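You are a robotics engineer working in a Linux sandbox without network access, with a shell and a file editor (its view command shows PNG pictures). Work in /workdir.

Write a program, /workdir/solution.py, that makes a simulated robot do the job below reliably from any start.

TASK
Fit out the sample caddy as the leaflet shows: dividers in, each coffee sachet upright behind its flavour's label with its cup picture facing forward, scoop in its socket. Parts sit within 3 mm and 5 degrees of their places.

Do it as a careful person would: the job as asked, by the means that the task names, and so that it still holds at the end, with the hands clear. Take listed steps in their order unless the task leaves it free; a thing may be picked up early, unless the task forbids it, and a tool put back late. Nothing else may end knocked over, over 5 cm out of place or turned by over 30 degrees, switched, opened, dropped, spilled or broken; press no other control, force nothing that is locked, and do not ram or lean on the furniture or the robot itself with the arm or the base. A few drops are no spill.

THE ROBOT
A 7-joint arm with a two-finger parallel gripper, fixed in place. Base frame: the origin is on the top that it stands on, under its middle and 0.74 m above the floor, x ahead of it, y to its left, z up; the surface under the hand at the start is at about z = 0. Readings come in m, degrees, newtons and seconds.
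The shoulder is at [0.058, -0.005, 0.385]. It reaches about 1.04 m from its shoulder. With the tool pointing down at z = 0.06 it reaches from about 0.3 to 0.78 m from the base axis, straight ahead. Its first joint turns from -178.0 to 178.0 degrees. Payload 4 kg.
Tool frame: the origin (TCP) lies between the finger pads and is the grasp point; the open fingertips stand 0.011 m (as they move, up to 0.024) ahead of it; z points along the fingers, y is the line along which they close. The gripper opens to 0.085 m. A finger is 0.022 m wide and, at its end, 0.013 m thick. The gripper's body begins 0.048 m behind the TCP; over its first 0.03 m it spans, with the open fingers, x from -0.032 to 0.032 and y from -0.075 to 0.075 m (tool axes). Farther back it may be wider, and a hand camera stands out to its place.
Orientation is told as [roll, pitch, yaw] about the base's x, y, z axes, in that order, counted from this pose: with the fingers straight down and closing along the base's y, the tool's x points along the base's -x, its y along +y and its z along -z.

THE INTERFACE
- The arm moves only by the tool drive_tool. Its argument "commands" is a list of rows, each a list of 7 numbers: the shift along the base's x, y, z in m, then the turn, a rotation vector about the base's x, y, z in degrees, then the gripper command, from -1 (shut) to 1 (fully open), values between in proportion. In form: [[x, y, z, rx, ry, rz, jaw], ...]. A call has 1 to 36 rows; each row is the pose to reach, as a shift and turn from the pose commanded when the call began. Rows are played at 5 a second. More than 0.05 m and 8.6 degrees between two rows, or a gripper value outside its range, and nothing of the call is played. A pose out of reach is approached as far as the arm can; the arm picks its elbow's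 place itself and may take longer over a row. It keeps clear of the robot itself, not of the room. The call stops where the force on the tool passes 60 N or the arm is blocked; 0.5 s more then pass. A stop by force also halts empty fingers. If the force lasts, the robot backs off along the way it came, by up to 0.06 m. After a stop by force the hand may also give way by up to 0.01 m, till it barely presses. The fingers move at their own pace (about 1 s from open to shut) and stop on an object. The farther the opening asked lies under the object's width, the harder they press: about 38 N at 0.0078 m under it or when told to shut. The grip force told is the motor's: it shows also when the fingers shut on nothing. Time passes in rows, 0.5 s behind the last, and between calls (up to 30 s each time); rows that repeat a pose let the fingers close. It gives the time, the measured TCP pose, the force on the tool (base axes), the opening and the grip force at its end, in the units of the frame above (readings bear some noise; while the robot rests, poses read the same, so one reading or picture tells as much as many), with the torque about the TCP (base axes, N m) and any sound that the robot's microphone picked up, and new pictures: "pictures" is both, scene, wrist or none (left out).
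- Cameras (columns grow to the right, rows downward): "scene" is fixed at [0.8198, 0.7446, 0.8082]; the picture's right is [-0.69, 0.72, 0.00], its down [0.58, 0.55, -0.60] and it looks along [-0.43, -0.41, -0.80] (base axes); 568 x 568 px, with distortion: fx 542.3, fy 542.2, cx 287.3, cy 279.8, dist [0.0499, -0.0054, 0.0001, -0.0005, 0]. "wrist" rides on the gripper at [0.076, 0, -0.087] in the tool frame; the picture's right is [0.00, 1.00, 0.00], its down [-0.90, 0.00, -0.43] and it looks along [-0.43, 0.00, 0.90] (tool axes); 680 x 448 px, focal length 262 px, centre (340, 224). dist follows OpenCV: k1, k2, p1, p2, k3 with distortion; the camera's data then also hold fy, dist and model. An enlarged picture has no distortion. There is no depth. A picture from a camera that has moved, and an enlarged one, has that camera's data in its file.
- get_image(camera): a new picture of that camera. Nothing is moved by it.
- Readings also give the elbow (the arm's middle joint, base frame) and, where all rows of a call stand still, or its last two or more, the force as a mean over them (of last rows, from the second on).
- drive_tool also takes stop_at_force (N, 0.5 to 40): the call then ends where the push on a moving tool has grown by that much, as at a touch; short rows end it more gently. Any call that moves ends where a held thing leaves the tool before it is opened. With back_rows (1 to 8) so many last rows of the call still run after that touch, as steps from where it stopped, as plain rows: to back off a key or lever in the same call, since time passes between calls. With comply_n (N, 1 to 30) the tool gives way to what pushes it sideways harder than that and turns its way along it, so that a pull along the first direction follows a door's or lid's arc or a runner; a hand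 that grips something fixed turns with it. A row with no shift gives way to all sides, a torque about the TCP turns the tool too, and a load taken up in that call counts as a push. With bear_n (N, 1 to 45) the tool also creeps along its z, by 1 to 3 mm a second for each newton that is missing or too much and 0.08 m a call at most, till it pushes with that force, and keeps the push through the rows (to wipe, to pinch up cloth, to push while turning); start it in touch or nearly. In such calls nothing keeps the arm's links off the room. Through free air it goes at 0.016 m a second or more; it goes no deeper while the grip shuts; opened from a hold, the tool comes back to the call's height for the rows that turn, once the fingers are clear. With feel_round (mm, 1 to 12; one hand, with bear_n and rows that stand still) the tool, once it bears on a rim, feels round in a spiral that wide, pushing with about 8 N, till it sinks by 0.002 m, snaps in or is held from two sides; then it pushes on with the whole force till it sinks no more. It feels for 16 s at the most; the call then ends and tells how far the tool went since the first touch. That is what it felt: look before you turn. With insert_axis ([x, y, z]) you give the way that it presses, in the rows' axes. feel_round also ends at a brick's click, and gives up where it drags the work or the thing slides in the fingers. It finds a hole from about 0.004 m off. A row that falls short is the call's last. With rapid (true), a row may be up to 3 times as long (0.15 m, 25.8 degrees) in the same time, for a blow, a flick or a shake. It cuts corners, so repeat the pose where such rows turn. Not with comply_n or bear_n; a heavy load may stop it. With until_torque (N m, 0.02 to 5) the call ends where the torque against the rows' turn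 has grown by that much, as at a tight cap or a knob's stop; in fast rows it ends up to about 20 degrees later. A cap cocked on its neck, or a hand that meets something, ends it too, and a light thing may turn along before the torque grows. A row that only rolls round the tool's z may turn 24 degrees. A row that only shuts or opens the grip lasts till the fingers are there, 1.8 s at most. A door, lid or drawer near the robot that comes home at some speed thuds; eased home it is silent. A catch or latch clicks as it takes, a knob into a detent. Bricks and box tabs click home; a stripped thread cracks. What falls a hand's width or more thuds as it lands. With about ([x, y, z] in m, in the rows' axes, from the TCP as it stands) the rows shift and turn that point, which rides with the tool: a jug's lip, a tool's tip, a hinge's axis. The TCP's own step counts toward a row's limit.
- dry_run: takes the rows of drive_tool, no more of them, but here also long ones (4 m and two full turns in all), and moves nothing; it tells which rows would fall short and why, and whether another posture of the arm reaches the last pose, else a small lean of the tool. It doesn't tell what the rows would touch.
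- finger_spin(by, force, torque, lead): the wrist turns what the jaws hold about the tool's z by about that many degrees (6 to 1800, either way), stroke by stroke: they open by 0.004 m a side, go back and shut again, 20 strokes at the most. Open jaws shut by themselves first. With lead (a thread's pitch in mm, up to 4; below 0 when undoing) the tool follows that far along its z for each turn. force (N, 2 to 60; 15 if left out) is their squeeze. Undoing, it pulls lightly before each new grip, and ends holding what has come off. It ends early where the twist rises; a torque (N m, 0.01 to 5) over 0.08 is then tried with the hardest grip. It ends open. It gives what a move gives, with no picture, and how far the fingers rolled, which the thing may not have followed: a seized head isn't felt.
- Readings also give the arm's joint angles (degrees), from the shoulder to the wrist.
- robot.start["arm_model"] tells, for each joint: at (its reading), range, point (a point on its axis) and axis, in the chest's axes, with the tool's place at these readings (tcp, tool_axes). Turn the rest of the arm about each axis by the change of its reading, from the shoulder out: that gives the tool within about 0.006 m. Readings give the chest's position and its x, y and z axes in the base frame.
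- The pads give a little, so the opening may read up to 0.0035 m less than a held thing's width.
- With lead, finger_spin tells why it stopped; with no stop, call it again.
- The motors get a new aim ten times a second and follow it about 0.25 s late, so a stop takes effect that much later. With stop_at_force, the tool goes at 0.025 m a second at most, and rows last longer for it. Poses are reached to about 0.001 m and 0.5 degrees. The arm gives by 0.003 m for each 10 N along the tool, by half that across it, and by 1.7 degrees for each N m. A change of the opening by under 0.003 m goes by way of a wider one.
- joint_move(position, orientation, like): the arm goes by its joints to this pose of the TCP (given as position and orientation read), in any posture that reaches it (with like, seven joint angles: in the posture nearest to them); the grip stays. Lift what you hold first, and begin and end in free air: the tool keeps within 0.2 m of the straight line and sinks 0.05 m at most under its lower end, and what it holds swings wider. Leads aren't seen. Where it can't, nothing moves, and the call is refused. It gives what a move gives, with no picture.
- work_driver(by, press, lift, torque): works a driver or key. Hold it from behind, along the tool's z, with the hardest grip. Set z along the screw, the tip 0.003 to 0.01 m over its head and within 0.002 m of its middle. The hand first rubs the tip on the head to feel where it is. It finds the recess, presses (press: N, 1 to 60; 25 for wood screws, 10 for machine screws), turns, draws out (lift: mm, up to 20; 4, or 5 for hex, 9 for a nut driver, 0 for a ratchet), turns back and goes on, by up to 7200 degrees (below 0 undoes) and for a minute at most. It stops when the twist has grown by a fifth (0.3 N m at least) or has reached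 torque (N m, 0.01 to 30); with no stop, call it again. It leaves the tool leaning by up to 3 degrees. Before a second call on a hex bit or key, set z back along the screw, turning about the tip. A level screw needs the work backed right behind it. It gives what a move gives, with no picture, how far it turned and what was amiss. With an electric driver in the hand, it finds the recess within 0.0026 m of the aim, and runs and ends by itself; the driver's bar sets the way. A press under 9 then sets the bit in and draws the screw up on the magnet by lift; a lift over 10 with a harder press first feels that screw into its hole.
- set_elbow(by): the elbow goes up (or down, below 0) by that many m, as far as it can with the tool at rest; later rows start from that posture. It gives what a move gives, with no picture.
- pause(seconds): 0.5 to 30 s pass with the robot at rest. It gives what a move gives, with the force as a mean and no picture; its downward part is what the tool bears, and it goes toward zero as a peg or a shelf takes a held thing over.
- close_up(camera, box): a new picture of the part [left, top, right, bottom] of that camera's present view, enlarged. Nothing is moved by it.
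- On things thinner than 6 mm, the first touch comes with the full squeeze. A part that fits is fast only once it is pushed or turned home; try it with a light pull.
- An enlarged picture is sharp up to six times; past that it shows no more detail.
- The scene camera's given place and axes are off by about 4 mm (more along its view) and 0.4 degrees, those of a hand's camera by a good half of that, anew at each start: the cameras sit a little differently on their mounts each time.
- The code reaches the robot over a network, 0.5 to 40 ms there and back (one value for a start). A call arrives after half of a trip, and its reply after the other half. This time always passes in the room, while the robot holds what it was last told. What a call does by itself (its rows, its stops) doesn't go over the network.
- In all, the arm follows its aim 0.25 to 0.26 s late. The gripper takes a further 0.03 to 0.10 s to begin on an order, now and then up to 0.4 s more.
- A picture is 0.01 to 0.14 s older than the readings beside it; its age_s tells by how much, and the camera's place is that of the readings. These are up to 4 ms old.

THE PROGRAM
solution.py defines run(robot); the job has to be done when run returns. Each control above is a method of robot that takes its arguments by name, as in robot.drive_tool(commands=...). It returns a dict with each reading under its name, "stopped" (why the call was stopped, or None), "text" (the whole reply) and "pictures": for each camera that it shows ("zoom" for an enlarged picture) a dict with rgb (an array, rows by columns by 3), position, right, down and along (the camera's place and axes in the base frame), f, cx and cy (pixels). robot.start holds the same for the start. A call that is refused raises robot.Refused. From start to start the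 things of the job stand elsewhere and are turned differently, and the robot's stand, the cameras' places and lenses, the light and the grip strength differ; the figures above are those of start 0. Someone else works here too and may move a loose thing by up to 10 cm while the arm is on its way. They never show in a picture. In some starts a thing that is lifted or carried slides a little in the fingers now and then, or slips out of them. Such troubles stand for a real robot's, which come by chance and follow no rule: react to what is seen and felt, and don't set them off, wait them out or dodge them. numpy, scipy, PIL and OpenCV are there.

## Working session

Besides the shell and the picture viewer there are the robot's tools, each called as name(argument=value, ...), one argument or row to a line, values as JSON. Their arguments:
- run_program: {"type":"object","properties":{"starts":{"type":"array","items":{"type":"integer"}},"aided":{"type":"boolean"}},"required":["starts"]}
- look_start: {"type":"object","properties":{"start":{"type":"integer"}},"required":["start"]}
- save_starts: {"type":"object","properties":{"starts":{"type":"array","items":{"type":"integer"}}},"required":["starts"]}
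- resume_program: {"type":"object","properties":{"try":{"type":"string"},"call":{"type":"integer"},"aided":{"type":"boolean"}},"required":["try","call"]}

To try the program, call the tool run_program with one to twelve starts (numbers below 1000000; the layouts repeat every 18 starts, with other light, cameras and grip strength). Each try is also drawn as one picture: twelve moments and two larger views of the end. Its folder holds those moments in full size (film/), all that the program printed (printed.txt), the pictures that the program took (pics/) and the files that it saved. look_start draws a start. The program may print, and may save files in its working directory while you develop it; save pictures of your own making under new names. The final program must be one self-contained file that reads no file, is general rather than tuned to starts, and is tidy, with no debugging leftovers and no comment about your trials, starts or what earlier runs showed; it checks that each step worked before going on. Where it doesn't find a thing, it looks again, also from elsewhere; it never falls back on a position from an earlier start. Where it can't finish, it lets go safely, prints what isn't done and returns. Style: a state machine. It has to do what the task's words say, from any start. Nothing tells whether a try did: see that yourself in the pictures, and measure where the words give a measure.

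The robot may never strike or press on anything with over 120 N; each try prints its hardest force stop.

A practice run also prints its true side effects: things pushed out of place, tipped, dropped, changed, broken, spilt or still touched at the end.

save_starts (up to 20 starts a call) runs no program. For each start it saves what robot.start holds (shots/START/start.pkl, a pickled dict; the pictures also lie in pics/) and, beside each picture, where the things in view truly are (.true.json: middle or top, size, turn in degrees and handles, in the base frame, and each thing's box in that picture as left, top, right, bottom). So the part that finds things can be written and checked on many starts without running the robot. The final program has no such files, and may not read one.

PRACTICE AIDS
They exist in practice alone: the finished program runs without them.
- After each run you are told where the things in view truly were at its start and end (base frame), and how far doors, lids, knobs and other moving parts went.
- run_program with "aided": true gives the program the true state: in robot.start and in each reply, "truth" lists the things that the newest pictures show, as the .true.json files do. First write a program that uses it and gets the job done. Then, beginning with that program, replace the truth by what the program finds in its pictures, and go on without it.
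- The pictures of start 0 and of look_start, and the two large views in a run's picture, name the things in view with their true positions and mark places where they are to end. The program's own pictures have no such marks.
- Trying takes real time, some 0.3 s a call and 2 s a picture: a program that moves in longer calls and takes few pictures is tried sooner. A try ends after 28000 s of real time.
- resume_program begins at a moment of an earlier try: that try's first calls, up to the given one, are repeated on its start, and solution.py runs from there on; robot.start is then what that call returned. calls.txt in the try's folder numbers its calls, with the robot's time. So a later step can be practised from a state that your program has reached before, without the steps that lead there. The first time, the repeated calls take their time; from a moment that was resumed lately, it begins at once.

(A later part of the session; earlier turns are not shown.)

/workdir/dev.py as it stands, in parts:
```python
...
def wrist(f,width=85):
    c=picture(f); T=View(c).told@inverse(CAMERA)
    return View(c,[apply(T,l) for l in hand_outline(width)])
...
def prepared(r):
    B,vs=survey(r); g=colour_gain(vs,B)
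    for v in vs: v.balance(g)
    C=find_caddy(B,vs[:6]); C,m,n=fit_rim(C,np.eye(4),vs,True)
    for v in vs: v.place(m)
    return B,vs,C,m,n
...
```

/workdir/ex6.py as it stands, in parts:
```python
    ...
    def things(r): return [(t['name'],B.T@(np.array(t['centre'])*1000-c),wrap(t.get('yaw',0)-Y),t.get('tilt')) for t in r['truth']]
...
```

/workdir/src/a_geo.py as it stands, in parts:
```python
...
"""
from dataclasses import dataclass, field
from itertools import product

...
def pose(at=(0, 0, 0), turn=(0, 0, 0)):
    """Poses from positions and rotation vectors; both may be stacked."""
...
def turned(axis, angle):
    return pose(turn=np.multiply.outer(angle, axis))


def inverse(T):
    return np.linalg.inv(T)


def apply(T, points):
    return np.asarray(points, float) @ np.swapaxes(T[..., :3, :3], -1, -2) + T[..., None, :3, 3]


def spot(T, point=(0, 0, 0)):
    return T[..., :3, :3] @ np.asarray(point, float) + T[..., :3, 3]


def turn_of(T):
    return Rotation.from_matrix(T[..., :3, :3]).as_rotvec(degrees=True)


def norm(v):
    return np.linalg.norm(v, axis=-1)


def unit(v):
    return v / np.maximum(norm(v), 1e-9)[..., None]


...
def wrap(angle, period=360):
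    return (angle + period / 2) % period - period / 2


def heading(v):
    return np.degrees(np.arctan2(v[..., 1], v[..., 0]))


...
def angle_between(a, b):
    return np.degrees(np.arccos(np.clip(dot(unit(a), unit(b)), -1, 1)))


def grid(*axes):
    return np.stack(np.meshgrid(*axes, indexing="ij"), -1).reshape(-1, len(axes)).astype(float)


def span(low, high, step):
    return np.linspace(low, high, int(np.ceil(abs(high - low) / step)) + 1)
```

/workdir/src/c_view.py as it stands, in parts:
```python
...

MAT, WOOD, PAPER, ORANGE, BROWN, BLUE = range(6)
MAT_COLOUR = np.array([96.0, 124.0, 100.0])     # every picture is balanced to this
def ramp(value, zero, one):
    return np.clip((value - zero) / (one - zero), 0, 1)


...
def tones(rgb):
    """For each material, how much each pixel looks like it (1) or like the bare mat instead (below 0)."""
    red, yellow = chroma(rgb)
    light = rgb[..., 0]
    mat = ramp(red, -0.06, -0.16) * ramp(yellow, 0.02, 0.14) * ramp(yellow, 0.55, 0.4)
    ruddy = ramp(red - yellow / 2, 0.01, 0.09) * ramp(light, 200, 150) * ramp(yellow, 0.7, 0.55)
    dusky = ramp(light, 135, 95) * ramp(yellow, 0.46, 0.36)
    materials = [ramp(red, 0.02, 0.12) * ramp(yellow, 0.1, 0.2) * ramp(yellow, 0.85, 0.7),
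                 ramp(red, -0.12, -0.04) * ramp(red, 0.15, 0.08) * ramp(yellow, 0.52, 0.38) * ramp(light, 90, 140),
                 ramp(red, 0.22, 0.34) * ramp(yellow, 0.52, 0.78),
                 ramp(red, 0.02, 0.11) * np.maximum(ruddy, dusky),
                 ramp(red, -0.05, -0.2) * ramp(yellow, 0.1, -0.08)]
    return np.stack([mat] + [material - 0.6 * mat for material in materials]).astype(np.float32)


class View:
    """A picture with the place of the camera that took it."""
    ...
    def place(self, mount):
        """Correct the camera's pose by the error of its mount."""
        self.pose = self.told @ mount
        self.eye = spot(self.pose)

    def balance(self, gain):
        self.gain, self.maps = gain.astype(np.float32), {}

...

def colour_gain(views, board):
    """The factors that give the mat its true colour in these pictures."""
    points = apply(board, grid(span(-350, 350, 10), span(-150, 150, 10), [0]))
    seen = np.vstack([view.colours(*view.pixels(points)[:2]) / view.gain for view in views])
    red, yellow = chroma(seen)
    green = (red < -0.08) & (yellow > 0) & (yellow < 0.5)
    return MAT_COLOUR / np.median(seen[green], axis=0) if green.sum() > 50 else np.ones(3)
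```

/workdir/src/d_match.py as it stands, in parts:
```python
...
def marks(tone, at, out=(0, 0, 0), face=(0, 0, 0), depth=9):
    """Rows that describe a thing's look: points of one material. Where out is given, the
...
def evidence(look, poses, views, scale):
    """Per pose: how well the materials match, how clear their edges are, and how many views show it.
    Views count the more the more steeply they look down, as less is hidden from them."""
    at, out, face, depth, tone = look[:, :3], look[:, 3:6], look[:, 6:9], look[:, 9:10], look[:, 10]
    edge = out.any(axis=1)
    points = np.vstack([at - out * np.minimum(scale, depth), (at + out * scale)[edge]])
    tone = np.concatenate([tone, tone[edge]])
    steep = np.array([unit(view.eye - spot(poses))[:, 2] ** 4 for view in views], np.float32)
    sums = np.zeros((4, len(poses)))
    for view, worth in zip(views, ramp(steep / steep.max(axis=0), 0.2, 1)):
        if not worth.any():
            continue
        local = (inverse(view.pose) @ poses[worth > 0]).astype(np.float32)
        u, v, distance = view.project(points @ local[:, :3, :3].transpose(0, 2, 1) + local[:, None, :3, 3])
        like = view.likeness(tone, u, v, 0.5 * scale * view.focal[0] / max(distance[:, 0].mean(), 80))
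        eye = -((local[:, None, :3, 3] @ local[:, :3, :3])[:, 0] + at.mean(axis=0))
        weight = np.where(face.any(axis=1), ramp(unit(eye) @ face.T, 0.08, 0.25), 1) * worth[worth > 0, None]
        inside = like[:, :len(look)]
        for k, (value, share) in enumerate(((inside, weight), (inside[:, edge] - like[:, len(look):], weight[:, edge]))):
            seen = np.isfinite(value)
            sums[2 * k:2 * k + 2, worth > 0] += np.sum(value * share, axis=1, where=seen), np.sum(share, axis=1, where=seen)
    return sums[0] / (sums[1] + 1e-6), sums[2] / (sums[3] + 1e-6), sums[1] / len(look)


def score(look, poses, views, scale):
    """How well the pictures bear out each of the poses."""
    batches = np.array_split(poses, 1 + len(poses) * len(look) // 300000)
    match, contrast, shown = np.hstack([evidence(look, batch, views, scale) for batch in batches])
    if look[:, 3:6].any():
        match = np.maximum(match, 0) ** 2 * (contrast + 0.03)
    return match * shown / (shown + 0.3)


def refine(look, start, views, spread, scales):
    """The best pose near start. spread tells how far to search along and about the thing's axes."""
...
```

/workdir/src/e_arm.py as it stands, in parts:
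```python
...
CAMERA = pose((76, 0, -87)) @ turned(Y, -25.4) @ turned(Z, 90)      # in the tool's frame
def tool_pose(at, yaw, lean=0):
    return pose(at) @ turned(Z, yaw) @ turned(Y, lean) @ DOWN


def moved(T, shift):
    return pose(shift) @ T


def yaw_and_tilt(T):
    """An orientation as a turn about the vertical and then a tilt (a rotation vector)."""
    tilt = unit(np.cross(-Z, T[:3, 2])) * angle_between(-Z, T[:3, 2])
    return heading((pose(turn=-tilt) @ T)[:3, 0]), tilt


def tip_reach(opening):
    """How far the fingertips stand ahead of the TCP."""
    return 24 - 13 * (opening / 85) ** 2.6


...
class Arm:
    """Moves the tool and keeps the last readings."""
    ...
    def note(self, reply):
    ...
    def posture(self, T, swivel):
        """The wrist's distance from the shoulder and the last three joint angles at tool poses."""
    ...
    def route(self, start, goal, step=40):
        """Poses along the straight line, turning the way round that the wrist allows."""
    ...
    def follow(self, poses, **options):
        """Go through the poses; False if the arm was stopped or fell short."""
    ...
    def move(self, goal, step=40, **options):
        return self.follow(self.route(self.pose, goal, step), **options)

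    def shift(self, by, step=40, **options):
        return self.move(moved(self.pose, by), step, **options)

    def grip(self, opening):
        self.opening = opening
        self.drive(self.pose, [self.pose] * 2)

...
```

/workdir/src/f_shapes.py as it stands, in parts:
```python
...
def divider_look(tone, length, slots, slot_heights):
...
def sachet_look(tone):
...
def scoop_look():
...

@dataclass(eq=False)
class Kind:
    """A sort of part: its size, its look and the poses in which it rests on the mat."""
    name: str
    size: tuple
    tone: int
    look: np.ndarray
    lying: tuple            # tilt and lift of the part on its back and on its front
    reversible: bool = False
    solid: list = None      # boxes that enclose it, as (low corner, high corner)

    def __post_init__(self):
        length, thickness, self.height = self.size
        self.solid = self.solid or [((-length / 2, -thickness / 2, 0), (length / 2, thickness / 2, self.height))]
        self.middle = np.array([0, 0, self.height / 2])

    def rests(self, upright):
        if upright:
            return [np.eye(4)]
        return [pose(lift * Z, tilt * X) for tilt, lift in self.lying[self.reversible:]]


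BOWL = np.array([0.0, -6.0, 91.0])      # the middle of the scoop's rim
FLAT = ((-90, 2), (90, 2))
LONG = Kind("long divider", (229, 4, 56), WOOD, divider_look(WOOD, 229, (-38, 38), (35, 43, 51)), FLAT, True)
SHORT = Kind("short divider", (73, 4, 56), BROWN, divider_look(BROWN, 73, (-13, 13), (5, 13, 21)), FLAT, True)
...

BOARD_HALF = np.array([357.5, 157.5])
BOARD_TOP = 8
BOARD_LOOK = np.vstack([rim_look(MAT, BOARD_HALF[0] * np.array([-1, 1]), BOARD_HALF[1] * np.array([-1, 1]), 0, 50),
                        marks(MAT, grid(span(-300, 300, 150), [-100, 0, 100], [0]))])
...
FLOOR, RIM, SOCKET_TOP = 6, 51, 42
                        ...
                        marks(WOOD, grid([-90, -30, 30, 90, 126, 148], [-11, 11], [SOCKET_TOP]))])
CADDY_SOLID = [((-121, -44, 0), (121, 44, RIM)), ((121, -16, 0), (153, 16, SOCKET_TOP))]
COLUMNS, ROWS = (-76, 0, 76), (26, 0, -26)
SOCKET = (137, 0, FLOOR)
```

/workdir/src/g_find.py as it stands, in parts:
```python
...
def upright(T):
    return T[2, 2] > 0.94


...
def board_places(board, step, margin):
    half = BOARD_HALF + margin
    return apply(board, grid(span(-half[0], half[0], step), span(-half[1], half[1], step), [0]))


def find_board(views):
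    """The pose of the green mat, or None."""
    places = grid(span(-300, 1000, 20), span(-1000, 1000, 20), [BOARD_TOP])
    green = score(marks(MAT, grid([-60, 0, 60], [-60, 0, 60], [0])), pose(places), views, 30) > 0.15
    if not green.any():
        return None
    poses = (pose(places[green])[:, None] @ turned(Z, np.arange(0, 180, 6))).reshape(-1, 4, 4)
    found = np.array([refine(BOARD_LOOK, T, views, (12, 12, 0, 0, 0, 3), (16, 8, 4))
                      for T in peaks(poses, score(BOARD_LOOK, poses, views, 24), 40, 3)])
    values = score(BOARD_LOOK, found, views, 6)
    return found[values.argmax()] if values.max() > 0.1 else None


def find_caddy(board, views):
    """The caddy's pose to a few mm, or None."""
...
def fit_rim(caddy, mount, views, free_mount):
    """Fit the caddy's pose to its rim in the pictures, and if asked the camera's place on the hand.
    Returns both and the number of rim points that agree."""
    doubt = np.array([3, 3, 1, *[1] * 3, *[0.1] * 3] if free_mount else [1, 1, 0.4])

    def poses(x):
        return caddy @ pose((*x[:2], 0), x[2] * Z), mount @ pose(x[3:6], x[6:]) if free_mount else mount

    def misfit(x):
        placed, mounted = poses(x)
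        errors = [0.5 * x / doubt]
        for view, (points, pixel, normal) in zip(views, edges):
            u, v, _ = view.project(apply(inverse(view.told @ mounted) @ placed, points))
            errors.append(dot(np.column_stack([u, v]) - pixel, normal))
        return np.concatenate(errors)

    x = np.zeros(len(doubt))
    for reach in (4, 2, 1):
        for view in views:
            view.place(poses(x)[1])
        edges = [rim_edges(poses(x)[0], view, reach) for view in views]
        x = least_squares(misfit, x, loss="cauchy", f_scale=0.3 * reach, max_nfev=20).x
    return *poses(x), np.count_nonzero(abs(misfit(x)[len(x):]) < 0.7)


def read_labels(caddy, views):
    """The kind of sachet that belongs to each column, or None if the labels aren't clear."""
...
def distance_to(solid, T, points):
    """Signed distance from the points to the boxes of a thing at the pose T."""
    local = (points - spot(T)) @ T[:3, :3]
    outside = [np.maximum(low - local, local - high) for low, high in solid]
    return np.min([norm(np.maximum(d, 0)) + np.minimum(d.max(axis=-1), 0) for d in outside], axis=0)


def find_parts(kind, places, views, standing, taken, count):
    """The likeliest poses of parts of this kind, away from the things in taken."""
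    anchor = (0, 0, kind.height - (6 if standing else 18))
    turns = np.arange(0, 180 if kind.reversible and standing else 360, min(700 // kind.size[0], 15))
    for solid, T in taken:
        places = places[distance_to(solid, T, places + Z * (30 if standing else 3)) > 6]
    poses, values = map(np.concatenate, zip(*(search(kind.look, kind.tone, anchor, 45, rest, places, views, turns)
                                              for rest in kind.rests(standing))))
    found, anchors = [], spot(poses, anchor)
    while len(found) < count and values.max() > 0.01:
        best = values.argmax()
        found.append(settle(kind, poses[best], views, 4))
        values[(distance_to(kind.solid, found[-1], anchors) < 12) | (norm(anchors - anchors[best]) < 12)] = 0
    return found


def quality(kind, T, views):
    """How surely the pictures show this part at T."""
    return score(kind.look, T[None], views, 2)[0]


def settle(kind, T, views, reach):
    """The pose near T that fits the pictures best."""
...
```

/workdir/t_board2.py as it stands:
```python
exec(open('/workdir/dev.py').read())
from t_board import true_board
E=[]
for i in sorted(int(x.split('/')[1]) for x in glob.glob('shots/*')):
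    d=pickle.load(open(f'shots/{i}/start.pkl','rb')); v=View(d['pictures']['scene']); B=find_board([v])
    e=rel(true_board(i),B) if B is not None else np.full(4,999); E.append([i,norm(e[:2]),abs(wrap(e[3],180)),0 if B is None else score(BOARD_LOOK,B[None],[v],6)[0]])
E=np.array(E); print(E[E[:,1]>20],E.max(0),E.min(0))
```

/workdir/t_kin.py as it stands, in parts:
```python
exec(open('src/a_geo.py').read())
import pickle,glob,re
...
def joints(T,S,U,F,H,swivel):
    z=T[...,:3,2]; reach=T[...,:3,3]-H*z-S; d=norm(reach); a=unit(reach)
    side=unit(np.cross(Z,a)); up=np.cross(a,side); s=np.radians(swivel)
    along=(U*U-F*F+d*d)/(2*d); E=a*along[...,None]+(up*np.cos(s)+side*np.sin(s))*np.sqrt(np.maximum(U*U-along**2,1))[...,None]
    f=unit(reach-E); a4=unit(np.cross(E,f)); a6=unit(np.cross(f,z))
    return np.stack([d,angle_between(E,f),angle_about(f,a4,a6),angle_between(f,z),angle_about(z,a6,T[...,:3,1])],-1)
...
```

View /workdir/pics/m.png

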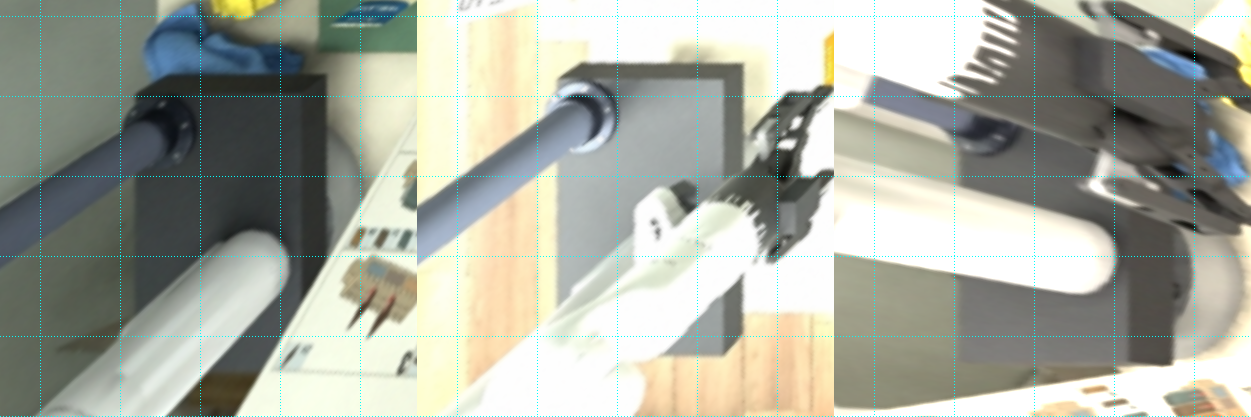

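```bash
cd /workdir && python3 - <<'E'
s=open('src/d_match.py').read()
a=s.index("    sums = np.zeros((4"); b=s.index("    for view, worth")
s=s[:a]+'''    groups = (look[:, 10:] == np.unique(tone)).astype(np.float32)
    match, shown = np.zeros((2, len(poses), groups.shape[1]))
    contrast, edges = np.zeros((2, len(poses)))
'''+s[b:]
a=s.index("        inside = like"); b=s.index("def score")
s=s[:a]+'''        inside = like[:, :len(look)]
        step = inside[:, edge] - like[:, len(look):]
        match[worth > 0] += np.nan_to_num(inside * weight) @ groups
        shown[worth > 0] += (np.isfinite(inside) * weight) @ groups
        contrast[worth > 0] += np.nansum(step * weight[:, edge], axis=1)
        edges[worth > 0] += np.sum(np.isfinite(step) * weight[:, edge], axis=1)
    match = np.prod(np.maximum(match / (shown + 1e-6), 0.01), axis=1) ** (1 / groups.shape[1])
    return match, contrast / (edges + 1e-6), shown.sum(axis=1) / len(look)


'''+s[b:]
s=s.replace("np.maximum(match, 0) ** 2","match ** 2")
open('src/d_match.py','w').write(s)

s=open('src/c_view.py').read()
s=s.replace("MAT, WOOD, PAPER, ORANGE, BROWN, BLUE = range(6)","MAT, WOOD, PAPER, ORANGE, BROWN, BLUE, LIT = range(7)")
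s=s.replace("ramp(yellow, 0.1, -0.08)]","ramp(yellow, 0.1, -0.08),\n                 ramp(light, 60, 260)]")
s=s.replace('''def colour_gain(views, board):
    """The factors that give the mat its true colour in these pictures."""
    points = apply(board, grid(span(-350, 350, 10), span(-150, 150, 10), [0]))
''','''def colour_gain(views, points):
    """The factors that give the mat, seen at some of these points, its true colour."""
''')
open('src/c_view.py','w').write(s)

s=open('src/g_find.py').read()
s=s.replace("""    green = score(marks(MAT""","""    for view in views:
        view.balance(colour_gain([view], places))
    green = score(marks(MAT""")
open('src/g_find.py','w').write(s)
s=open('dev.py').read()
s=s.replace("colour_gain(vs,B)","colour_gain(vs,board_places(B,10,-5))")
open('dev.py','w').write(s)

s=open('src/f_shapes.py').read()
a=s.index("@dataclass"); b=s.index("BOARD_HALF =")
s=s[:a]+'''def crest_look(tone, length):
    """The top edge of a divider, which is what tells it from the caddy's own wood."""
    along = span(-length / 2 + 6, length / 2 - 6, length / 20)
    return np.vstack([marks(tone, grid(along, [2 * side], [56]), side * Y, depth=2) for side in (-1, 1)])


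@dataclass(eq=False)
class Kind:
    """A sort of part."""
    name: str
    size: tuple
    tone: int
    look: np.ndarray
    usual: float            # the score of its look where it is in plain view
    lying: tuple            # tilt and lift of the part on its back and on its front
    crest: np.ndarray = None        # its look in the caddy
    solid: list = None      # boxes that enclose it, as (low corner, high corner)
    reversible: bool = False
    drop: float = 0         # it may be let go this far above its seat

    def __post_init__(self):
        self.length, thickness, self.height = self.size
        corner = np.array([self.length / 2, thickness / 2, 0])
        self.solid = self.solid or [(-corner, corner + self.height * Z)]
        self.crest = self.look if self.crest is None else self.crest
        self.body = np.vstack([grid(*(span(a, b, 12) for a, b in zip(*box))) for box in self.solid])

    def rests(self, standing):
        if standing:
            return [np.eye(4)]
        return [pose(lift * Z, tilt * X) for tilt, lift in self.lying[self.reversible:]]


BOWL = np.array([0.0, -6.0, 91.0])      # the middle of the scoop's rim
FLAT = ((-90, 2), (90, 2))
LONG = Kind("long divider", (229, 4, 56), WOOD, divider_look(WOOD, 229, (-38, 38), (35, 43, 51)), 0.4, FLAT,
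            crest_look(LIT, 229), reversible=True)
SHORT = Kind("short divider", (73, 4, 56), BROWN, divider_look(BROWN, 73, (-13, 13), (5, 13, 21)), 0.22, FLAT,
             crest_look(BROWN, 73), reversible=True, drop=20)
POUCH = [((-34, -9, 0), (34, 9, 58)), ((-34, -5, 58), (34, 5, 78)), ((-34, -2, 78), (34, 2, 100))]
SACHETS = [Kind(f"{flavour} sachet", (68, 18, 100), tone, sachet_look(tone), 0.18, ((-92, 9.5), (92, 9.5)), solid=POUCH)
           for flavour, tone in (("medium roast", ORANGE), ("chocolate", BROWN), ("vanilla nut", BLUE))]
SCOOP = Kind("scoop", (36, 18, 109), WOOD, scoop_look(), 0.32, ((-85.6, 5), (89.2, 5)),
             solid=[((-5, -5, 0), (5, 5, 75)), ((-18, -6, 73), (18, 12, 109))], drop=12)

'''+s[b:]
s=s.replace("CADDY_SOLID = [((-121, -44, 0), (121, 44, RIM)), ((121, -16, 0), (153, 16, SOCKET_TOP))]","""CADDY_SOLID = [((-121, -44, 0), (121, 44, RIM)), ((121, -16, 0), (153, 16, SOCKET_TOP))]
CADDY_WALLS = [((-121, -44, 0), (121, -37, RIM)), ((-121, 37, 0), (121, 44, RIM)), ((-121, -44, 0), (121, 44, FLOOR)),
               ((-121, -44, 0), (-112, 44, RIM)), ((112, -44, 0), (121, 44, RIM)), CADDY_SOLID[1]]""")
s+='''@dataclass(eq=False)
class Part:
    kind: Kind
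    pose: np.ndarray


@dataclass(eq=False)
class Job:
    """One step of the leaflet: a kind of part and its seat in the caddy."""
    kind: Kind
    seat: np.ndarray
    where: str
    done: bool = False
    tries: int = 0


def leaflet_steps(labels):
    jobs = [Job(LONG, pose((0, y, FLOOR)), where) for y, where in ((13, "back grooves"), (-13, "front grooves"))]
    jobs += [Job(SHORT, pose((x, 0, FLOOR), 90 * Z), where) for x, where in ((-38, "left slots"), (38, "right slots"))]
    jobs += [Job(kind, pose((x, y, FLOOR)), f"{row} row") for y, row in zip(ROWS, ("back", "middle", "front"))
             for x, kind in zip(COLUMNS, labels)]
    return jobs + [Job(SCOOP, pose(SOCKET), "socket")]


'''
open('src/f_shapes.py','w').write(s)

s=open('src/g_find.py').read()
s=s.replace("kind.size[0]","kind.length")
s+='''def overlap(part, other):
    return distance_to(other.kind.solid, other.pose, apply(part.pose, part.kind.body)).clip(-1, 4).mean() < 3.3


def find_loose(wanted, places, views, standing, taken):
    """Parts of the wanted kinds (a Counter), the surest first and no two in one place."""
    found, taken = [], list(taken)
    for group in ([LONG], SACHETS, [SHORT], [SCOOP]):
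        guesses = [Part(kind, T) for kind in group if wanted[kind] > 0
                   for T in find_parts(kind, places, views, standing, taken, wanted[kind] + 2)]
        rated = [(quality(part.kind, part.pose, views), part) for part in guesses]
        for value, part in sorted(rated, key=lambda pair: -pair[0]):
            room = wanted[part.kind] - sum(other.kind is part.kind for other in found)
            if value > 0.4 and room and not any(overlap(part, other) for other in found):
                found.append(part)
                taken.append((part.kind.solid, part.pose))
    return found


'''
s=s.replace("return score(kind.look, T[None], views, 2)[0]","return score(kind.look, T[None], views, 2)[0] / kind.usual")
open('src/g_find.py','w').write(s)
s=open('src/a_geo.py').read()
s=s.replace("from dataclasses import dataclass, field\n","from collections import Counter\nfrom dataclasses import dataclass\nfrom enum import Enum, auto\n")
open('src/a_geo.py','w').write(s)
E
python3 t_board2.py
cat > src/h_plan.py <<'E'
# ---------------------------------------------------------------------------- planning

STAND = [((-110, -140, 0), (135, 225, 100)), ((-105, 120, 0), (-15, 210, 900)), ((5, -55, 0), (115, 55, 450))]


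def hand_points(opening):
    """Points on the outside of the fingers, the gripper, the camera and the wrist."""
    half, tip = opening / 2, tip_reach(opening)
    ring = turned(Z, np.arange(0, 360, 30))[:, :3, 0]
    finger = np.vstack([grid(span(-11, 11, 5.5), [half, half + 7], [tip]),
                        grid([-11, 0, 11], [half, half + 13], tip - np.array([6, 14, 22, 30])),
                        grid([-19, 0, 19], [half + 5, half + 20, half + 34], tip - np.array([44, 60]))])
    return np.vstack([finger, finger * [1, -1, 1], grid([-32, 0, 32], span(-75, 75, 19), [-48, -78]),
                      grid([58, 80, 100], [-22, 0, 22], [-120, -72]), grid([-68, 110], [-48, 0, 48], [-145, -185]),
                      *(48 * ring - back * Z for back in (105, 145, 210, 280, 350))])


class Room:
    """What is in the arm's way."""

    def __init__(self, board, caddy=None, parts=()):
        self.board = board
        self.things = [(STAND, np.eye(4))] + [(part.kind.solid, part.pose) for part in parts]
        if caddy is not None:
            self.things.append((CADDY_WALLS, caddy))
        self.front_known = caddy is not None

    def clearance(self, poses, points):
        """For each pose, how near the points come to anything. The leaflet leans back behind the board,
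        and beside the board there may be things lying on the table."""
        points = apply(poses, points)
        x, y, z = np.moveaxis((points - spot(self.board)) @ self.board[:3, :3], -1, 0)
        back = y if self.front_known else abs(y)
        leaflet = np.maximum((170 + 0.55 * z - back) / 1.14, z - 275)
        beside = np.maximum(np.minimum(BOARD_HALF[0] + 60 - abs(x), BOARD_HALF[1] + 90 - abs(y)), z - 90)
        gaps = np.minimum(np.minimum(leaflet, beside), z + 4)
        near = points[..., 2] < 150
        gaps = np.minimum(gaps, distance_to(*self.things[0], points))
        for solid, T in self.things[1:]:
            gaps[near] = np.minimum(gaps[near], distance_to(solid, T, points[near]))
        return gaps.min(axis=-1)


@dataclass
class Plan:
    """How to take a part and where to put it."""
    part: Part
    grasp: np.ndarray       # the tool's pose in the part's frame
    opening: float
    width: float
    target: np.ndarray      # the part's pose at the end
    cost: float


def pinches(kind):
    """Grasps across the thickness at the top of a standing part: poses, preferences, opening, width."""
    yaw, lean = grid([0, 180], span(-45, 45, 3)).T
    tools = tool_pose((0, 0, 0), yaw, lean)
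    if kind is SCOOP:
        return moved(tools, BOWL + 9 * Y - 8 * tools[:, :3, 2]), abs(lean), 45, 18
    return moved(tools, (kind.height - 8) * Z - 14 * tools[:, :3, 2]), abs(lean), 24, min(kind.size[1], 4)


def hardship(arm, room, tools, opening):
    """The cost of working at these tool poses: infinite where the arm can't, or where it would touch."""
    strain = np.max([arm.strain(T) for T in (tools, moved(tools, 90 * Z), tools @ pose(-35 * Z))], axis=0)
    cost = np.full(strain.shape, np.inf)
    able = strain < 1
    if able.any():
        gap = np.min([room.clearance(tools[able] @ pose(-back * Z), hand_points(opening)) for back in (0, 18)], axis=0)
        cost[able] = np.where(gap > 0, 60 * strain[able] + 5 * np.maximum(4 - gap, 0), np.inf)
    return cost


def best_plan(arm, room, part, grasps, targets, drop=0):
    """The cheapest way to bring the part to one of the targets, or None."""
    tools, cost, opening, width = grasps
    picks, puts = part.pose @ tools, targets[:, None] @ tools
    cost = 0.5 * cost + hardship(arm, room, picks, opening)
    able = np.isfinite(cost)
    if not able.any():
        return None
    tools, picks, puts = tools[able], picks[able], puts[:, able]
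    rolls = [arm.posture(T, 0)[3] for T in (picks, puts)]
    cost = cost[able] + hardship(arm, room, moved(puts, drop * Z), width + 10)
    cost += (abs(rolls[0] - arm.joints[6]) + abs(rolls[1] - rolls[0])) / 40
    target, tool = np.unravel_index(cost.argmin(), cost.shape)
    return Plan(part, tools[tool], opening, width, targets[target], cost.min()) if cost.min() < np.inf else None


def viewpoint(arm, room, eyes, subject, yaws=range(0, 360, 15)):
    """An easy tool pose with the camera at or near one of the eyes and the subject in clear view."""
    options = grid(range(len(eyes)), [-40, 0, 40], [-40, 0, 40], [0, 30, 60], yaws, [-30, -20, -10, 0, 10])
    eye, offset, yaw, lean = options[:, 0].astype(int), options[:, 1:4], options[:, 4], options[:, 5]
    tools = tool_pose((0, 0, 0), yaw, lean)
    tools = moved(tools, np.asarray(eyes)[eye] + offset - spot(tools @ CAMERA))
    rays = apply(inverse(tools @ CAMERA), subject)
    across, down = np.degrees(np.arctan2(np.moveaxis(rays[..., :2], -1, 0), rays[..., 2]))
    cost = np.mean((across / 15) ** 2 + ((down + 14) / 5) ** 2, axis=1) + norm(offset * [1, 1, 0.4]) / 3
    cost += 100 * arm.strain(tools) + abs(arm.posture(tools, arm.swivel)[3] - arm.joints[6]) / 15
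    best = np.argsort(cost)[:300]
    gap = room.clearance(tools[best], hand_points(arm.opening))
    return tools[best[np.argmin(cost[best] + 10 * np.maximum(15 - gap, 0))]]


def journey(arm, room, goal, points):
    """Poses from here to the goal: up, across as low as is clear, and down."""
    options = []
    for height in span(min(arm.at[2], goal[2, 3]), 400, 20):
        start, end = (moved(T, max(height - T[2, 3], 0) * Z) for T in (arm.pose, goal))
        across = arm.route(start, end)
        gap = room.clearance(np.concatenate([[start], arm.route(start, end, 15)]), points).min()
        legs = [arm.route(arm.pose, start), across, arm.route(end, goal)]
        options.append((min(gap, 12), -height, [T for leg, moves in zip(legs, (
            height > arm.at[2], True, height > goal[2, 3])) if moves for T in leg]))
        if gap >= 12:
            break
    return max(options, key=lambda option: option[:2])[2]


E
cat > src/i_task.py <<'E'
# ---------------------------------------------------------------------------- the job

class State(Enum):
    LOCATE = auto()         # find the board
    SURVEY = auto()         # look over the whole board
    MEASURE = auto()        # measure the caddy and read its labels
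    TAKE_STOCK = auto()     # find the parts that aren't in yet
    CHOOSE = auto()         # pick the next step and a part for it
    AIM = auto()            # look at that part closely
    GRASP = auto()
    CARRY = auto()
    INSERT = auto()
    RELEASE = auto()
    CHECK = auto()          # see that the part sits where it should
    PUT_BACK = auto()
    LEAVE = auto()
    DONE = auto()


SURVEY_EYES = ((-320, 70), (-320, -110), (-130, -140), (130, -140), (320, -110), (320, 70), (130, 120), (-130, 120))
NUDGES = ((0, 0), (0, 0), (0, 1.2), (0, -1.2), (1.6, 0), (-1.6, 0), (1.3, 1.5), (-1.3, -1.5), (-1.3, 1.5), (1.3, -1.5))
MAX_SURVEYS, MAX_TRIES = 12, 7


class Fitter:
    """The state machine. Each state is a method that returns the next state."""

    def __init__(self, robot):
        self.robot, self.arm = robot, Arm(robot)
        self.board = self.caddy = self.job = self.plan = self.hold = None
        self.mount, self.gain = np.eye(4), np.ones(3)
        self.jobs, self.loose, self.views = [], [], []
        self.surveys, self.fresh = 0, False

    def run(self):
        state = State.LOCATE
        while state is not State.DONE:
            state = getattr(self, state.name.lower())()

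    # ---- helpers

    def room(self, without=None):
        seated = [Part(job.kind, self.caddy @ job.seat) for job in self.jobs if job.done]
        return Room(self.board, self.caddy, [part for part in self.loose + seated if part is not without])

    def holding(self):
        return self.hold is not None and self.arm.width > 0.3 * self.plan.width

    def travel(self, goal):
        """Go to a tool pose over whatever is in the way."""
        arm, points = self.arm, hand_points(max(self.arm.opening, self.arm.width))
        if self.hold is not None:
            points = np.vstack([points, apply(inverse(self.hold), self.plan.part.kind.body)])
        if arm.follow(journey(arm, self.room(), goal, points)) and arm.joints[5] > 0:
            return True
        if arm.stopped:
            return False
        return arm.unwind(goal) and arm.follow(journey(arm, self.room(), goal, points))

    def picture(self):
        view = self.arm.picture()
        view.place(self.mount)
        view.balance(self.gain)
        return view

    def look(self, eyes, subject, **options):
        self.travel(viewpoint(self.arm, self.room(), eyes, subject, **options))
        return self.picture()

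    def look_at(self, kind, T, sides=(-1, 1)):
        """A picture from a little to one side of a part."""
        top = apply(T, grid([-kind.length / 2, kind.length / 2], [0], [kind.height]))
        subject = top if upright(T) else np.vstack([top, apply(T, kind.body[:1])])
        height = 115 + max(kind.length, 70) / 2
        aside = unit(np.cross(Z, T[:3, 0] + 1e-6 * X))
        return self.look([subject.mean(axis=0) + height * (Z + 0.3 * side * aside) for side in sides], subject)

    def caddy_in(self, views):
        """The caddy's pose as these pictures have it: the arm's readings drift a little from place to place."""
        caddy, _, agreeing = fit_rim(self.caddy, self.mount, views, False)
        return caddy if agreeing > 25 else self.caddy

    def back_off(self, by=35):
        self.arm.move(self.arm.pose @ pose(-by * Z), 15)

    def setback(self):
        """Something isn't as it was thought to be: get clear and look again."""
        self.hold = None
        self.arm.grip(max(self.arm.opening, self.arm.width + 10))
        self.arm.shift(60 * Z, 15)
        return State.SURVEY

    # ---- finding

    def locate(self):
        views = [View(self.robot.start["pictures"]["scene"])]
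        for bearing in (45, 0, 90, -45, None):
            self.board = find_board(views)
            if self.board is not None or bearing is None:
                break
            self.arm.shift((380 - self.arm.at[2]) * Z)
            self.arm.move(tool_pose(spot(turned(Z, bearing), (480, 0, 380)), bearing, -20))
            views += [View(self.robot.get_image(camera="scene")["pictures"]["scene"]), self.picture()]
        return State.LEAVE if self.board is None else State.SURVEY

    def survey(self):
        self.surveys += 1
        if self.surveys > MAX_SURVEYS:
            return State.LEAVE
        self.arm.opening = 85
        stops = np.array(SURVEY_EYES) * (1 - 0.15 * ((self.surveys - 1) % 3))
        first = norm(apply(self.board, np.column_stack([stops, np.full(len(stops), 300)])) - self.arm.at).argmin()
        self.views = [self.look([spot(self.board, (x, y, 335))], [spot(self.board, (0.85 * x, 0.25 * y, 60))])
                      for x, y in np.roll(stops, -first, axis=0)]
        return State.TAKE_STOCK if self.jobs else State.MEASURE

    def measure(self):
        self.gain = colour_gain(self.views, board_places(self.board, 10, -20))
        for view in self.views:
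            view.balance(self.gain)
        self.board = refine(BOARD_LOOK, self.board, self.views, (10, 10, 0, 0, 0, 1), (12, 6, 3))
        caddy = find_caddy(self.board, self.views)
        if caddy is None:
            return State.SURVEY
        self.board = self.board @ turned(Z, 180 * (self.board[:3, 1] @ caddy[:3, 1] < 0))
        self.caddy, yaw = caddy, heading(caddy[:3, 0])
        rim = apply(caddy, grid([-100, 100], [0], [RIM]))
        self.views += [self.look([spot(caddy, eye)], rim, yaws=yaw + np.array(turns)) for eye, turns in (
            ((-20, 0, 255), [0]), ((0, -130, 240), [-90, 90]), ((20, 0, 255), [180]))]
        self.caddy, self.mount, agreeing = fit_rim(caddy, self.mount, self.views, True)
        for view in self.views:
            view.place(self.mount)
        labels = read_labels(self.caddy, self.views[-2:-1])
        if labels is None or agreeing < 150:
            return State.SURVEY
        self.jobs = leaflet_steps(labels)
        return State.TAKE_STOCK

    def take_stock(self):
        wanted = Counter(job.kind for job in self.jobs if not job.done)
        places = board_places(self.board, 3, 0)
        self.loose = find_loose(wanted, places, self.views, True, [(CADDY_SOLID, self.caddy)])
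        self.fresh = True
        return State.CHOOSE

    def plan_for(self, part):
        """The best way to bring this part to the present job's seat, or None."""
        seats = self.caddy @ self.job.seat @ turned(Z, [0, 180] if part.kind.reversible else [0])
        return best_plan(self.arm, self.room(part), part, pinches(part.kind), seats, part.kind.drop)

    def choose(self):
        self.job = next((job for job in self.jobs if not job.done and job.tries < MAX_TRIES), None)
        if self.job is None:
            return State.LEAVE
        plans = [plan for part in self.loose if part.kind is self.job.kind and (plan := self.plan_for(part))]
        self.job.tries += 1
        if not plans:
            return State.SURVEY
        self.plan = min(plans, key=lambda plan: plan.cost)
        return State.AIM

    def aim(self):
        part = self.plan.part
        self.arm.opening = self.plan.opening
        view = self.look_at(part.kind, part.pose)
        part.pose = settle(part.kind, part.pose, [view], 2)
        if quality(part.kind, part.pose, [view]) < 0.4:
            return State.SURVEY
        self.plan = self.plan_for(part)
        return State.GRASP if self.plan else State.CHOOSE

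    # ---- handling

    def grasp(self):
        arm, plan = self.arm, self.plan
        tool = plan.part.pose @ plan.grasp
        arm.opening = plan.opening
        if not self.travel(tool @ pose(-35 * Z)):
            return self.setback()
        for back in (10, 0):
            if not arm.move(tool @ pose(-back * Z), 10, stop_at_force=4):
                break
        if norm(arm.at - spot(tool)) > 5:
            self.back_off()
            return State.SURVEY
        error = inverse(tool) @ arm.pose
        arm.grip(0)
        if not 0.3 * plan.width < arm.width < plan.width + 4:
            arm.grip(plan.opening)
            self.back_off()
            return State.SURVEY
        self.hold = plan.grasp @ pose(spot(error) * [1, 0, 1], turn_of(error) * Y)
        self.loose.remove(plan.part)
        return State.CARRY

    def entry(self):
        """How high the part's foot is above its seat when it reaches the caddy."""
        return {LONG: RIM - FLOOR, SCOOP: SOCKET_TOP - FLOOR}.get(self.job.kind, SHORT.height)

    def carry(self):
        self.arm.shift(40 * Z, 20)
        if self.holding():
            self.travel(moved(self.plan.target, (self.entry() + 30) * Z) @ self.hold)
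        if not self.holding():
            return self.setback()
        return State.PUT_BACK if self.arm.stopped or self.arm.fell_short else State.INSERT

    def lower(self, target, heights, force=4):
        """Lower the held part in legs, each aimed anew, until it touches. Returns its height above the target."""
        for height in heights:
            if not self.arm.move(moved(target, height * Z) @ self.hold, 8, stop_at_force=force):
                break
        return (self.arm.pose @ inverse(self.hold))[2, 3] - target[2, 3]

    def insert(self):
        entry = self.entry()
        self.lower(self.plan.target, [entry + 16])
        target = self.caddy_in([self.picture()]) @ inverse(self.caddy) @ self.plan.target
        for attempt, nudge in enumerate(NUDGES):
            height = self.lower(target @ pose((*nudge, 0)), [entry + 6, entry - 14], 4 + attempt / 3)
            if not self.arm.stopped:
                height = self.lower(target, [14, -4], 4 + attempt / 3)
            if not self.holding():
                self.setback()
                return State.CHECK
            if height < self.job.kind.drop + 12:
                return State.RELEASE
            self.arm.shift((entry + 16 - height) * Z, 8)
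        return State.PUT_BACK

    def release(self):
        arm, kind = self.arm, self.job.kind
        arm.grip(min(arm.width + (22 if kind is SCOOP else 10), 85))
        self.hold = None
        self.back_off(40)
        if kind is SHORT:
            self.press(self.plan.target)
        return State.CHECK

    def press(self, seat):
        """Press a divider home with the shut fingertips."""
        arm = self.arm
        arm.grip(0)
        tool = seat @ self.plan.grasp
        lowest = apply(tool, hand_points(0))[:, 2].min()
        arm.move(moved(tool, (spot(seat)[2] + SHORT.height - 4 - lowest) * Z), 8, stop_at_force=5)
        arm.shift(25 * Z, 15)

    def check(self):
        job = self.job
        self.arm.opening = 24
        views = [self.picture(), self.look_at(job.kind, self.caddy @ job.seat, sides=[-1])]
        seat = self.caddy_in(views[1:]) @ job.seat
        found = refine(job.kind.crest, seat, views[1:], (1.5, 1.5, 0, 0, 0, 2), (2, 1))
        job.done = True
        return State.CHOOSE

    def put_back(self):
        """Set the part down where it came from."""
        origin = self.plan.part.pose
        if self.travel(moved(origin, 40 * Z) @ self.hold):
            self.lower(origin, [25, -3])
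        return self.setback()

    def leave(self):
        self.arm.shift(max(260 - self.arm.at[2], 0) * Z)
        if not self.jobs:
            print("Not done: the caddy and its labels weren't found.")
        for job in self.jobs:
            if not job.done:
                print(f"Not done: {job.kind.name} in the {job.where}.")
        return State.DONE


def run(robot):
    Fitter(robot).run()
E
python3 - <<'E'
s=open('/workdir/src/e_arm.py').read()
s=s.replace('''    def grip(self, opening):''','''    def unwind(self, goal):
        """Rise, and go by the joints to an easy posture high above the goal."""
        self.shift(max(340 - self.at[2], 0) * Z)
        above = tool_pose((*spot(goal)[:2], 340), yaw_and_tilt(goal)[0], 0)
        outward = (spot(above) - self.shoulder) * [1, 1, 0]
        above = moved(above, unit(outward) * (np.clip(norm(outward), 380, 600) - norm(outward)))
        angles = Rotation.from_matrix((above @ turned(Y, 180))[:3, :3]).as_euler("xyz", degrees=True)
        like = [heading(outward), 30, 0, 90, 0, 60, self.posture(above, 0)[3]]
        try:
            self.note(self.robot.joint_move(position=(spot(above) / 1000).tolist(), orientation=angles.tolist(),
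                                            like=np.array(like).tolist()))
        except self.robot.Refused:
            return False
        return not self.stopped

    def grip(self, opening):''')
open('/workdir/src/e_arm.py','w').write(s)
E
cat > z_dev.py <<'E'


import pickle, time as _time, traceback
def run(robot):
    np.set_printoptions(suppress=True, precision=1, linewidth=200)
    log=open('log.txt','w'); shots=[]; last={'r':robot.start,'n':0,'truth':robot.start.get('truth')}
    def P(*x): print(*x,file=log,flush=True)
    class Spy:
        start=robot.start; Refused=robot.Refused
        def __getattr__(s,name):
            def call(**k):
                r=getattr(robot,name)(**k); last['n']+=1
                if 'position' in r: last['r']=r
                if r.get('pictures'): last['truth']=r.get('truth')
                if (r.get('stopped') and 'stop_at_force' not in k) or 'out of reach' in r['text'] or name=='joint_move' or r.get('sound'): P('    !',name,last['n'],r.get('stopped'),r.get('sound'),r['text'][:150] if 'out of reach' in r['text'] else '',np.array(r['joint angles']))
                return r
            return call
    f=Fitter(Spy()); G=globals(); now={'s':None}
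    def rel(B,T): E=inverse(B)@T; return np.r_[spot(E),heading(E[:3,0]),angle_between(T[:3,2],Z)]
    def true(kind,T):
        c=spot(T,(0,3*(kind is SCOOP),kind.height/2)); l=[t for t in last['truth'] or [] if kind.name in t['name']]
        if not l: return ''
        t=min(l,key=lambda t:norm(1000*np.array(t['centre'])-c)); return 'true-est',(1000*np.array(t['centre'])-c)@T[:3,:3],round(float(wrap(t['yaw']-heading(T[:3,0]),180 if kind.reversible else 360)),1),t['tilt']
    pic=f.picture
    def picture():
        v=pic(); shots.append(dict(n=last['n'],state=now['s'],width=f.arm.width,tool=f.arm.pose,truth=last['truth'],job=f.jobs.index(f.job) if f.job else None,part=f.plan and (f.plan.part.kind.name,f.plan.part.pose),hold=f.hold,done=[j.done for j in f.jobs])); return v
    f.picture=picture
    low=f.lower
    def lower(target,heights,*a):
        h=low(target,heights,*a); P('      low',heights,'->',rel(target,f.arm.pose@inverse(f.hold)),f.arm.force if f.arm.stopped else ''); return h
    f.lower=lower
    state=State.LOCATE
    try:
        while state is not State.DONE:
            now['s']=state.name; t=_time.process_time(); before=f.plan and f.plan.part.pose; new=getattr(f,state.name.lower())(); x=[]
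            if state is State.MEASURE and f.caddy is not None: x=[rel(f.board,f.caddy),spot(f.mount),turn_of(f.mount)*10]
            if state is State.TAKE_STOCK: x=['\n     '+' '.join(map(str,(p.kind.name,rel(f.board,p.pose),'%.2f'%quality(p.kind,p.pose,f.views)))) for p in f.loose]
            if state is State.CHOOSE and f.job: x=[f.job.kind.name,f.job.where]
            if state is State.AIM and f.plan: p=f.plan.part; x=[rel(f.board,p.pose),'moved',rel(before,p.pose)[[0,1,3]],*true(p.kind,p.pose),'lean',round(angle_between((p.pose@f.plan.grasp)[:3,2],-Z)),'cost',round(f.plan.cost)]
            if state in (State.GRASP,State.CARRY): x=['w %.1f'%f.arm.width,np.array(f.arm.joints).round()]
            if state is State.CHECK: x=true(f.job.kind,f.caddy@f.job.seat)
            P('%s>%s #%d t%.0f cpu%.0f'%(state.name,new.name,last['n'],last['r']['time'],_time.process_time()-t),*x); state=new
    except Exception:
        P(traceback.format_exc()); raise
    finally:
        pickle.dump(dict(shots=shots,board=f.board,caddy=f.caddy,mount=f.mount,gain=f.gain),open('dev.pkl','wb'))
E
cat > dev.sh <<'E'
cd /workdir; ./build.sh src/[a-i]_*.py ${1:-z_dev.py}
E
bash dev.sh
```

```text
[[   3.    413.66   88.92    0.27]
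 [   6.    459.73   87.12    0.14]
 [  19.   1412.8    81.      0.  ]
 [  22.    974.08   70.59    0.22]] [  47.   1412.8    88.92    0.51] [0.   0.59 0.   0.  ]
1153 /workdir/solution.py
```

run_program(
  starts=[0],
  aided=true,
)

```text
start 0: the program ran to its end; ended at 483 s after 300 calls; force stops 0; side effects: none; picture: runs/013_start0/film.png
truly, at the start (base frame, m): long divider middle [0.41, 0.295, 0.036], turned 180.0 degrees; long divider middle [0.41, 0.245, 0.036], turned 180.0 degrees; short divider middle [0.715, 0.43, 0.036], turned -90.0 degrees; short divider middle [0.715, 0.29, 0.036], turned -90.0 degrees; medium roast sachet middle [0.615, 0.25, 0.058], turned 180.0 degrees; medium roast sachet middle [0.195, 0.415, 0.058], turned 180.0 degrees; medium roast sachet middle [0.615, 0.415, 0.058], turned 0.0 degrees; chocolate sachet middle [0.615, 0.47, 0.058], turned 180.0 degrees; chocolate sachet middle [0.195, 0.36, 0.058], turned 0.0 degrees; chocolate sachet middle [0.615, 0.305, 0.058], turned 180.0 degrees; vanilla nut sachet middle [0.615, 0.36, 0.058], turned 180.0 degrees; vanilla nut sachet middle [0.195, 0.305, 0.058], turned 180.0 degrees; vanilla nut sachet middle [0.195, 0.47, 0.058], turned 180.0 degrees; coffee scoop middle [0.1, 0.407, 0.063], turned 180.0 degrees; caddy leaflet middle [0.43, 0.073, 0.133], turned 178.0 degrees
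truly, at the end (base frame, m): long divider middle [0.416, 0.422, 0.042], turned 180.0 degrees; long divider middle [0.416, 0.447, 0.042], turned 180.0 degrees; short divider middle [0.378, 0.435, 0.042], turned 90.0 degrees; short divider middle [0.454, 0.435, 0.042], turned 90.0 degrees; medium roast sachet middle [0.49, 0.435, 0.064], turned -180.0 degrees; medium roast sachet middle [0.493, 0.408, 0.064], turned -180.0 degrees; medium roast sachet middle [0.493, 0.459, 0.064], turned 180.0 degrees; chocolate sachet middle [0.415, 0.435, 0.064], turned 180.0 degrees; chocolate sachet middle [0.417, 0.46, 0.064], turned 179.0 degrees; chocolate sachet middle [0.415, 0.408, 0.064], turned 180.0 degrees; vanilla nut sachet middle [0.34, 0.408, 0.064], turned 180.0 degrees; vanilla nut sachet middle [0.342, 0.459, 0.064], turned -180.0 degrees; vanilla nut sachet middle [0.339, 0.435, 0.064], turned 180.0 degrees; coffee scoop middle [0.279, 0.431, 0.069], turned -180.0 degrees; sample caddy middle [0.399, 0.435, 0.034], turned 180.0 degrees; caddy board middle [0.41, 0.36, 0.019], turned 180.0 degrees
```

```bash
cd /workdir && ls -d runs/* | tail -1; head -70 runs/013_start0/log.txt
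```

```text
runs/013_start0
LOCATE>SURVEY #0 t0 cpu1
SURVEY>MEASURE #16 t22 cpu1
MEASURE>TAKE_STOCK #22 t36 cpu6 [ -4.2 -76.6   0.   -0.1   0. ] [-0.7 -3.7 -1.1] [-3.1 -0.6  1.1]
TAKE_STOCK>CHOOSE #22 t36 cpu25 
     long divider [  1.   63.6  -0.  180.    0. ] 1.22 
     long divider [  1.1 113.5   0.  179.9   0. ] 1.09 
     vanilla nut sachet [-204.    -1.4    0.     0.6    0. ] 2.01 
     vanilla nut sachet [216.1  52.9   0.   -0.1   0. ] 1.74 
     vanilla nut sachet [ 215.6 -112.4    0.     0.     0. ] 1.35 
     chocolate sachet [-203.4   53.6    0.    -0.1    0. ] 1.35 
     medium roast sachet [-203.3  -56.5    0.   179.7    0. ] 1.11 
     chocolate sachet [-204.1 -111.2    0.    -0.4    0. ] 1.11 
     chocolate sachet [ 216.    -1.7    0.  -179.7    0. ] 1.04 
     medium roast sachet [216.2 -57.2   0.    0.4   0. ] 1.00 
     medium roast sachet [-204.4  108.7    0.    -1.8    0. ] 0.69 
     short divider [-303.2  -71.5    0.   -91.6    0. ] 1.17 
     short divider [-304.1   69.     0.   -90.5    0. ] 0.77 
     scoop [310.9 -52.    0.    0.1   0. ] 1.04
CHOOSE>AIM #22 t36 cpu1 long divider back grooves
AIM>GRASP #24 t66 cpu1 [   2.1   63.5   -0.  -179.9    0. ] moved [-1.   0.1  0.1] true-est [ 0.1  1.  -0. ] -0.2 0 lean 3 cost 3
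GRASP>CARRY #28 t74 cpu0 w 3.8 [ 39.  50.  -0. 102.  -3.  30. -36.]
CARRY>INSERT #30 t76 cpu0 w 3.8 [ 49.  49.   1.  79.  -4.  53. -46.]
      low [61] -> [-0.4 -1.5 60.5 -0.   0.4] 
      low [51, 31] -> [-1.3 -0.2 29.7 -0.1  0.2] 
      low [14, -4] -> [ 0.5 -0.1 -0.4 -0.1  0.3] [-0.6 -1.1  1.5]
INSERT>RELEASE #36 t83 cpu0
RELEASE>CHECK #38 t86 cpu0
CHECK>CHOOSE #41 t90 cpu0 true-est [-0.   0.1  0. ] -0.0 0
CHOOSE>AIM #41 t90 cpu0 long divider front grooves
AIM>GRASP #43 t92 cpu1 [   0.2  113.2    0.  -179.9    0. ] moved [0.9 0.3 0.2] true-est [-1.8  0.7  0. ] -0.2 0 lean 6 cost 5
GRASP>CARRY #47 t100 cpu0 w 4.0 [ 32.  49.   0. 105.  -7.  31. -26.]
CARRY>INSERT #49 t103 cpu0 w 4.0 [ 50.  52.   2.  73.  -8.  59. -44.]
      low [61] -> [-0.3  1.7 61.1  0.2  0.1] 
      low [51, 31] -> [ 0.5  0.1 30.6  0.   0.1] 
      low [14, -4] -> [ 0.3  0.7  0.1 -0.1  0.2] [0.6 0.1 0.5]
INSERT>RELEASE #55 t110 cpu0
RELEASE>CHECK #57 t112 cpu0
CHECK>CHOOSE #60 t116 cpu0 true-est [ 0.9 -0.9  0. ] -0.0 0
CHOOSE>AIM #60 t116 cpu0 short divider left slots
AIM>GRASP #62 t120 cpu1 [-304.2   68.5    0.   -90.7    0. ] moved [ 0.5 -0.1 -0.2] true-est [0.6 1.2 0. ] 0.6 0 lean 21 cost 16
GRASP>CARRY #66 t129 cpu0 w 3.9 [ 16.  73.   6.  46. -30.  59. -90.]
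CARRY>INSERT #69 t138 cpu0 w 3.9 [ 51.  66. -11.  44.  22.  89.  29.]
      low [72] -> [-1.  -0.3 72.5 -0.2  0.4] 
      low [62, 42] -> [ 0.2  0.3 42.3  0.3  0.1] 
      low [14, -4] -> [-0.7  0.  13.4 -0.2  0.1] [ 0.  -0.8  0.2]
INSERT>RELEASE #75 t145 cpu0
RELEASE>CHECK #80 t152 cpu0
CHECK>CHOOSE #83 t156 cpu0 true-est [-0.8  0.1  0. ] -0.0 0
CHOOSE>AIM #83 t156 cpu0 short divider right slots
AIM>GRASP #85 t160 cpu1 [-303.4  -71.6    0.   -90.     0. ] moved [ 0.2 -0.2  1.6] true-est [0.4 0.2 0. ] -0.1 0 lean 27 cost 68
GRASP>CARRY #90 t170 cpu0 w 3.9 [  24.   81.    1.   28.  -28.   62. -102.]
CARRY>INSERT #93 t180 cpu0 w 3.9 [ 56.  65. -13.  50.  23.  91.  20.]
      low [72] -> [ 0.4  0.1 71.7 -0.1  0.2] 
      low [62, 42] -> [-0.2 -0.2 43.5  0.4  0.2] 
      low [14, -4] -> [-0.2 -0.2 12.8 -0.   0.1] [ 0.3 -0.4  0.6]
INSERT>RELEASE #99 t187 cpu0
RELEASE>CHECK #104 t194 cpu0
CHECK>CHOOSE #107 t198 cpu0 true-est [-0.9  0.1  0. ] -0.0 0
CHOOSE>AIM #107 t198 cpu0 medium roast sachet back row
AIM>GRASP #109 t201 cpu1 [216.5 -57.5   0.    0.    0. ] moved [ 0.3 -0.4 -0.4] true-est [ 0.3 -0.2  0. ] -0.1 0 lean 0 cost 2
GRASP>CARRY #113 t208 cpu0 w 2.4 [ 50.  48. -34. 107.  43.  38.  70.]
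CARRY>INSERT #115 t212 cpu0 w 2.4 [ 24.  55. -42.  69.  36.  68. 114.]
      low [72] -> [ 0.1 -0.8 71.5 -0.   0.4] 
      low [62, 42] -> [ 0.8 -0.5 42.   0.   0.3] 
      low [14, -4] -> [-1.  -0.1  0.2  0.   0.1] [-0.1 -1.1  0.4]
INSERT>RELEASE #121 t219 cpu0
RELEASE>CHECK #123 t222 cpu0
CHECK>CHOOSE #126 t224 cpu0 true-est [-1.   0.2  0. ] -0.0 0
CHOOSE>AIM #126 t224 cpu1 chocolate sachet back row
AIM>GRASP #128 t227 cpu1 [-203.7   52.9   -0.     0.3    0. ] moved [-0.2 -0.7  0.3] true-est [ 0.6 -0.1  0. ] -0.3 0 lean 0 cost 3
```

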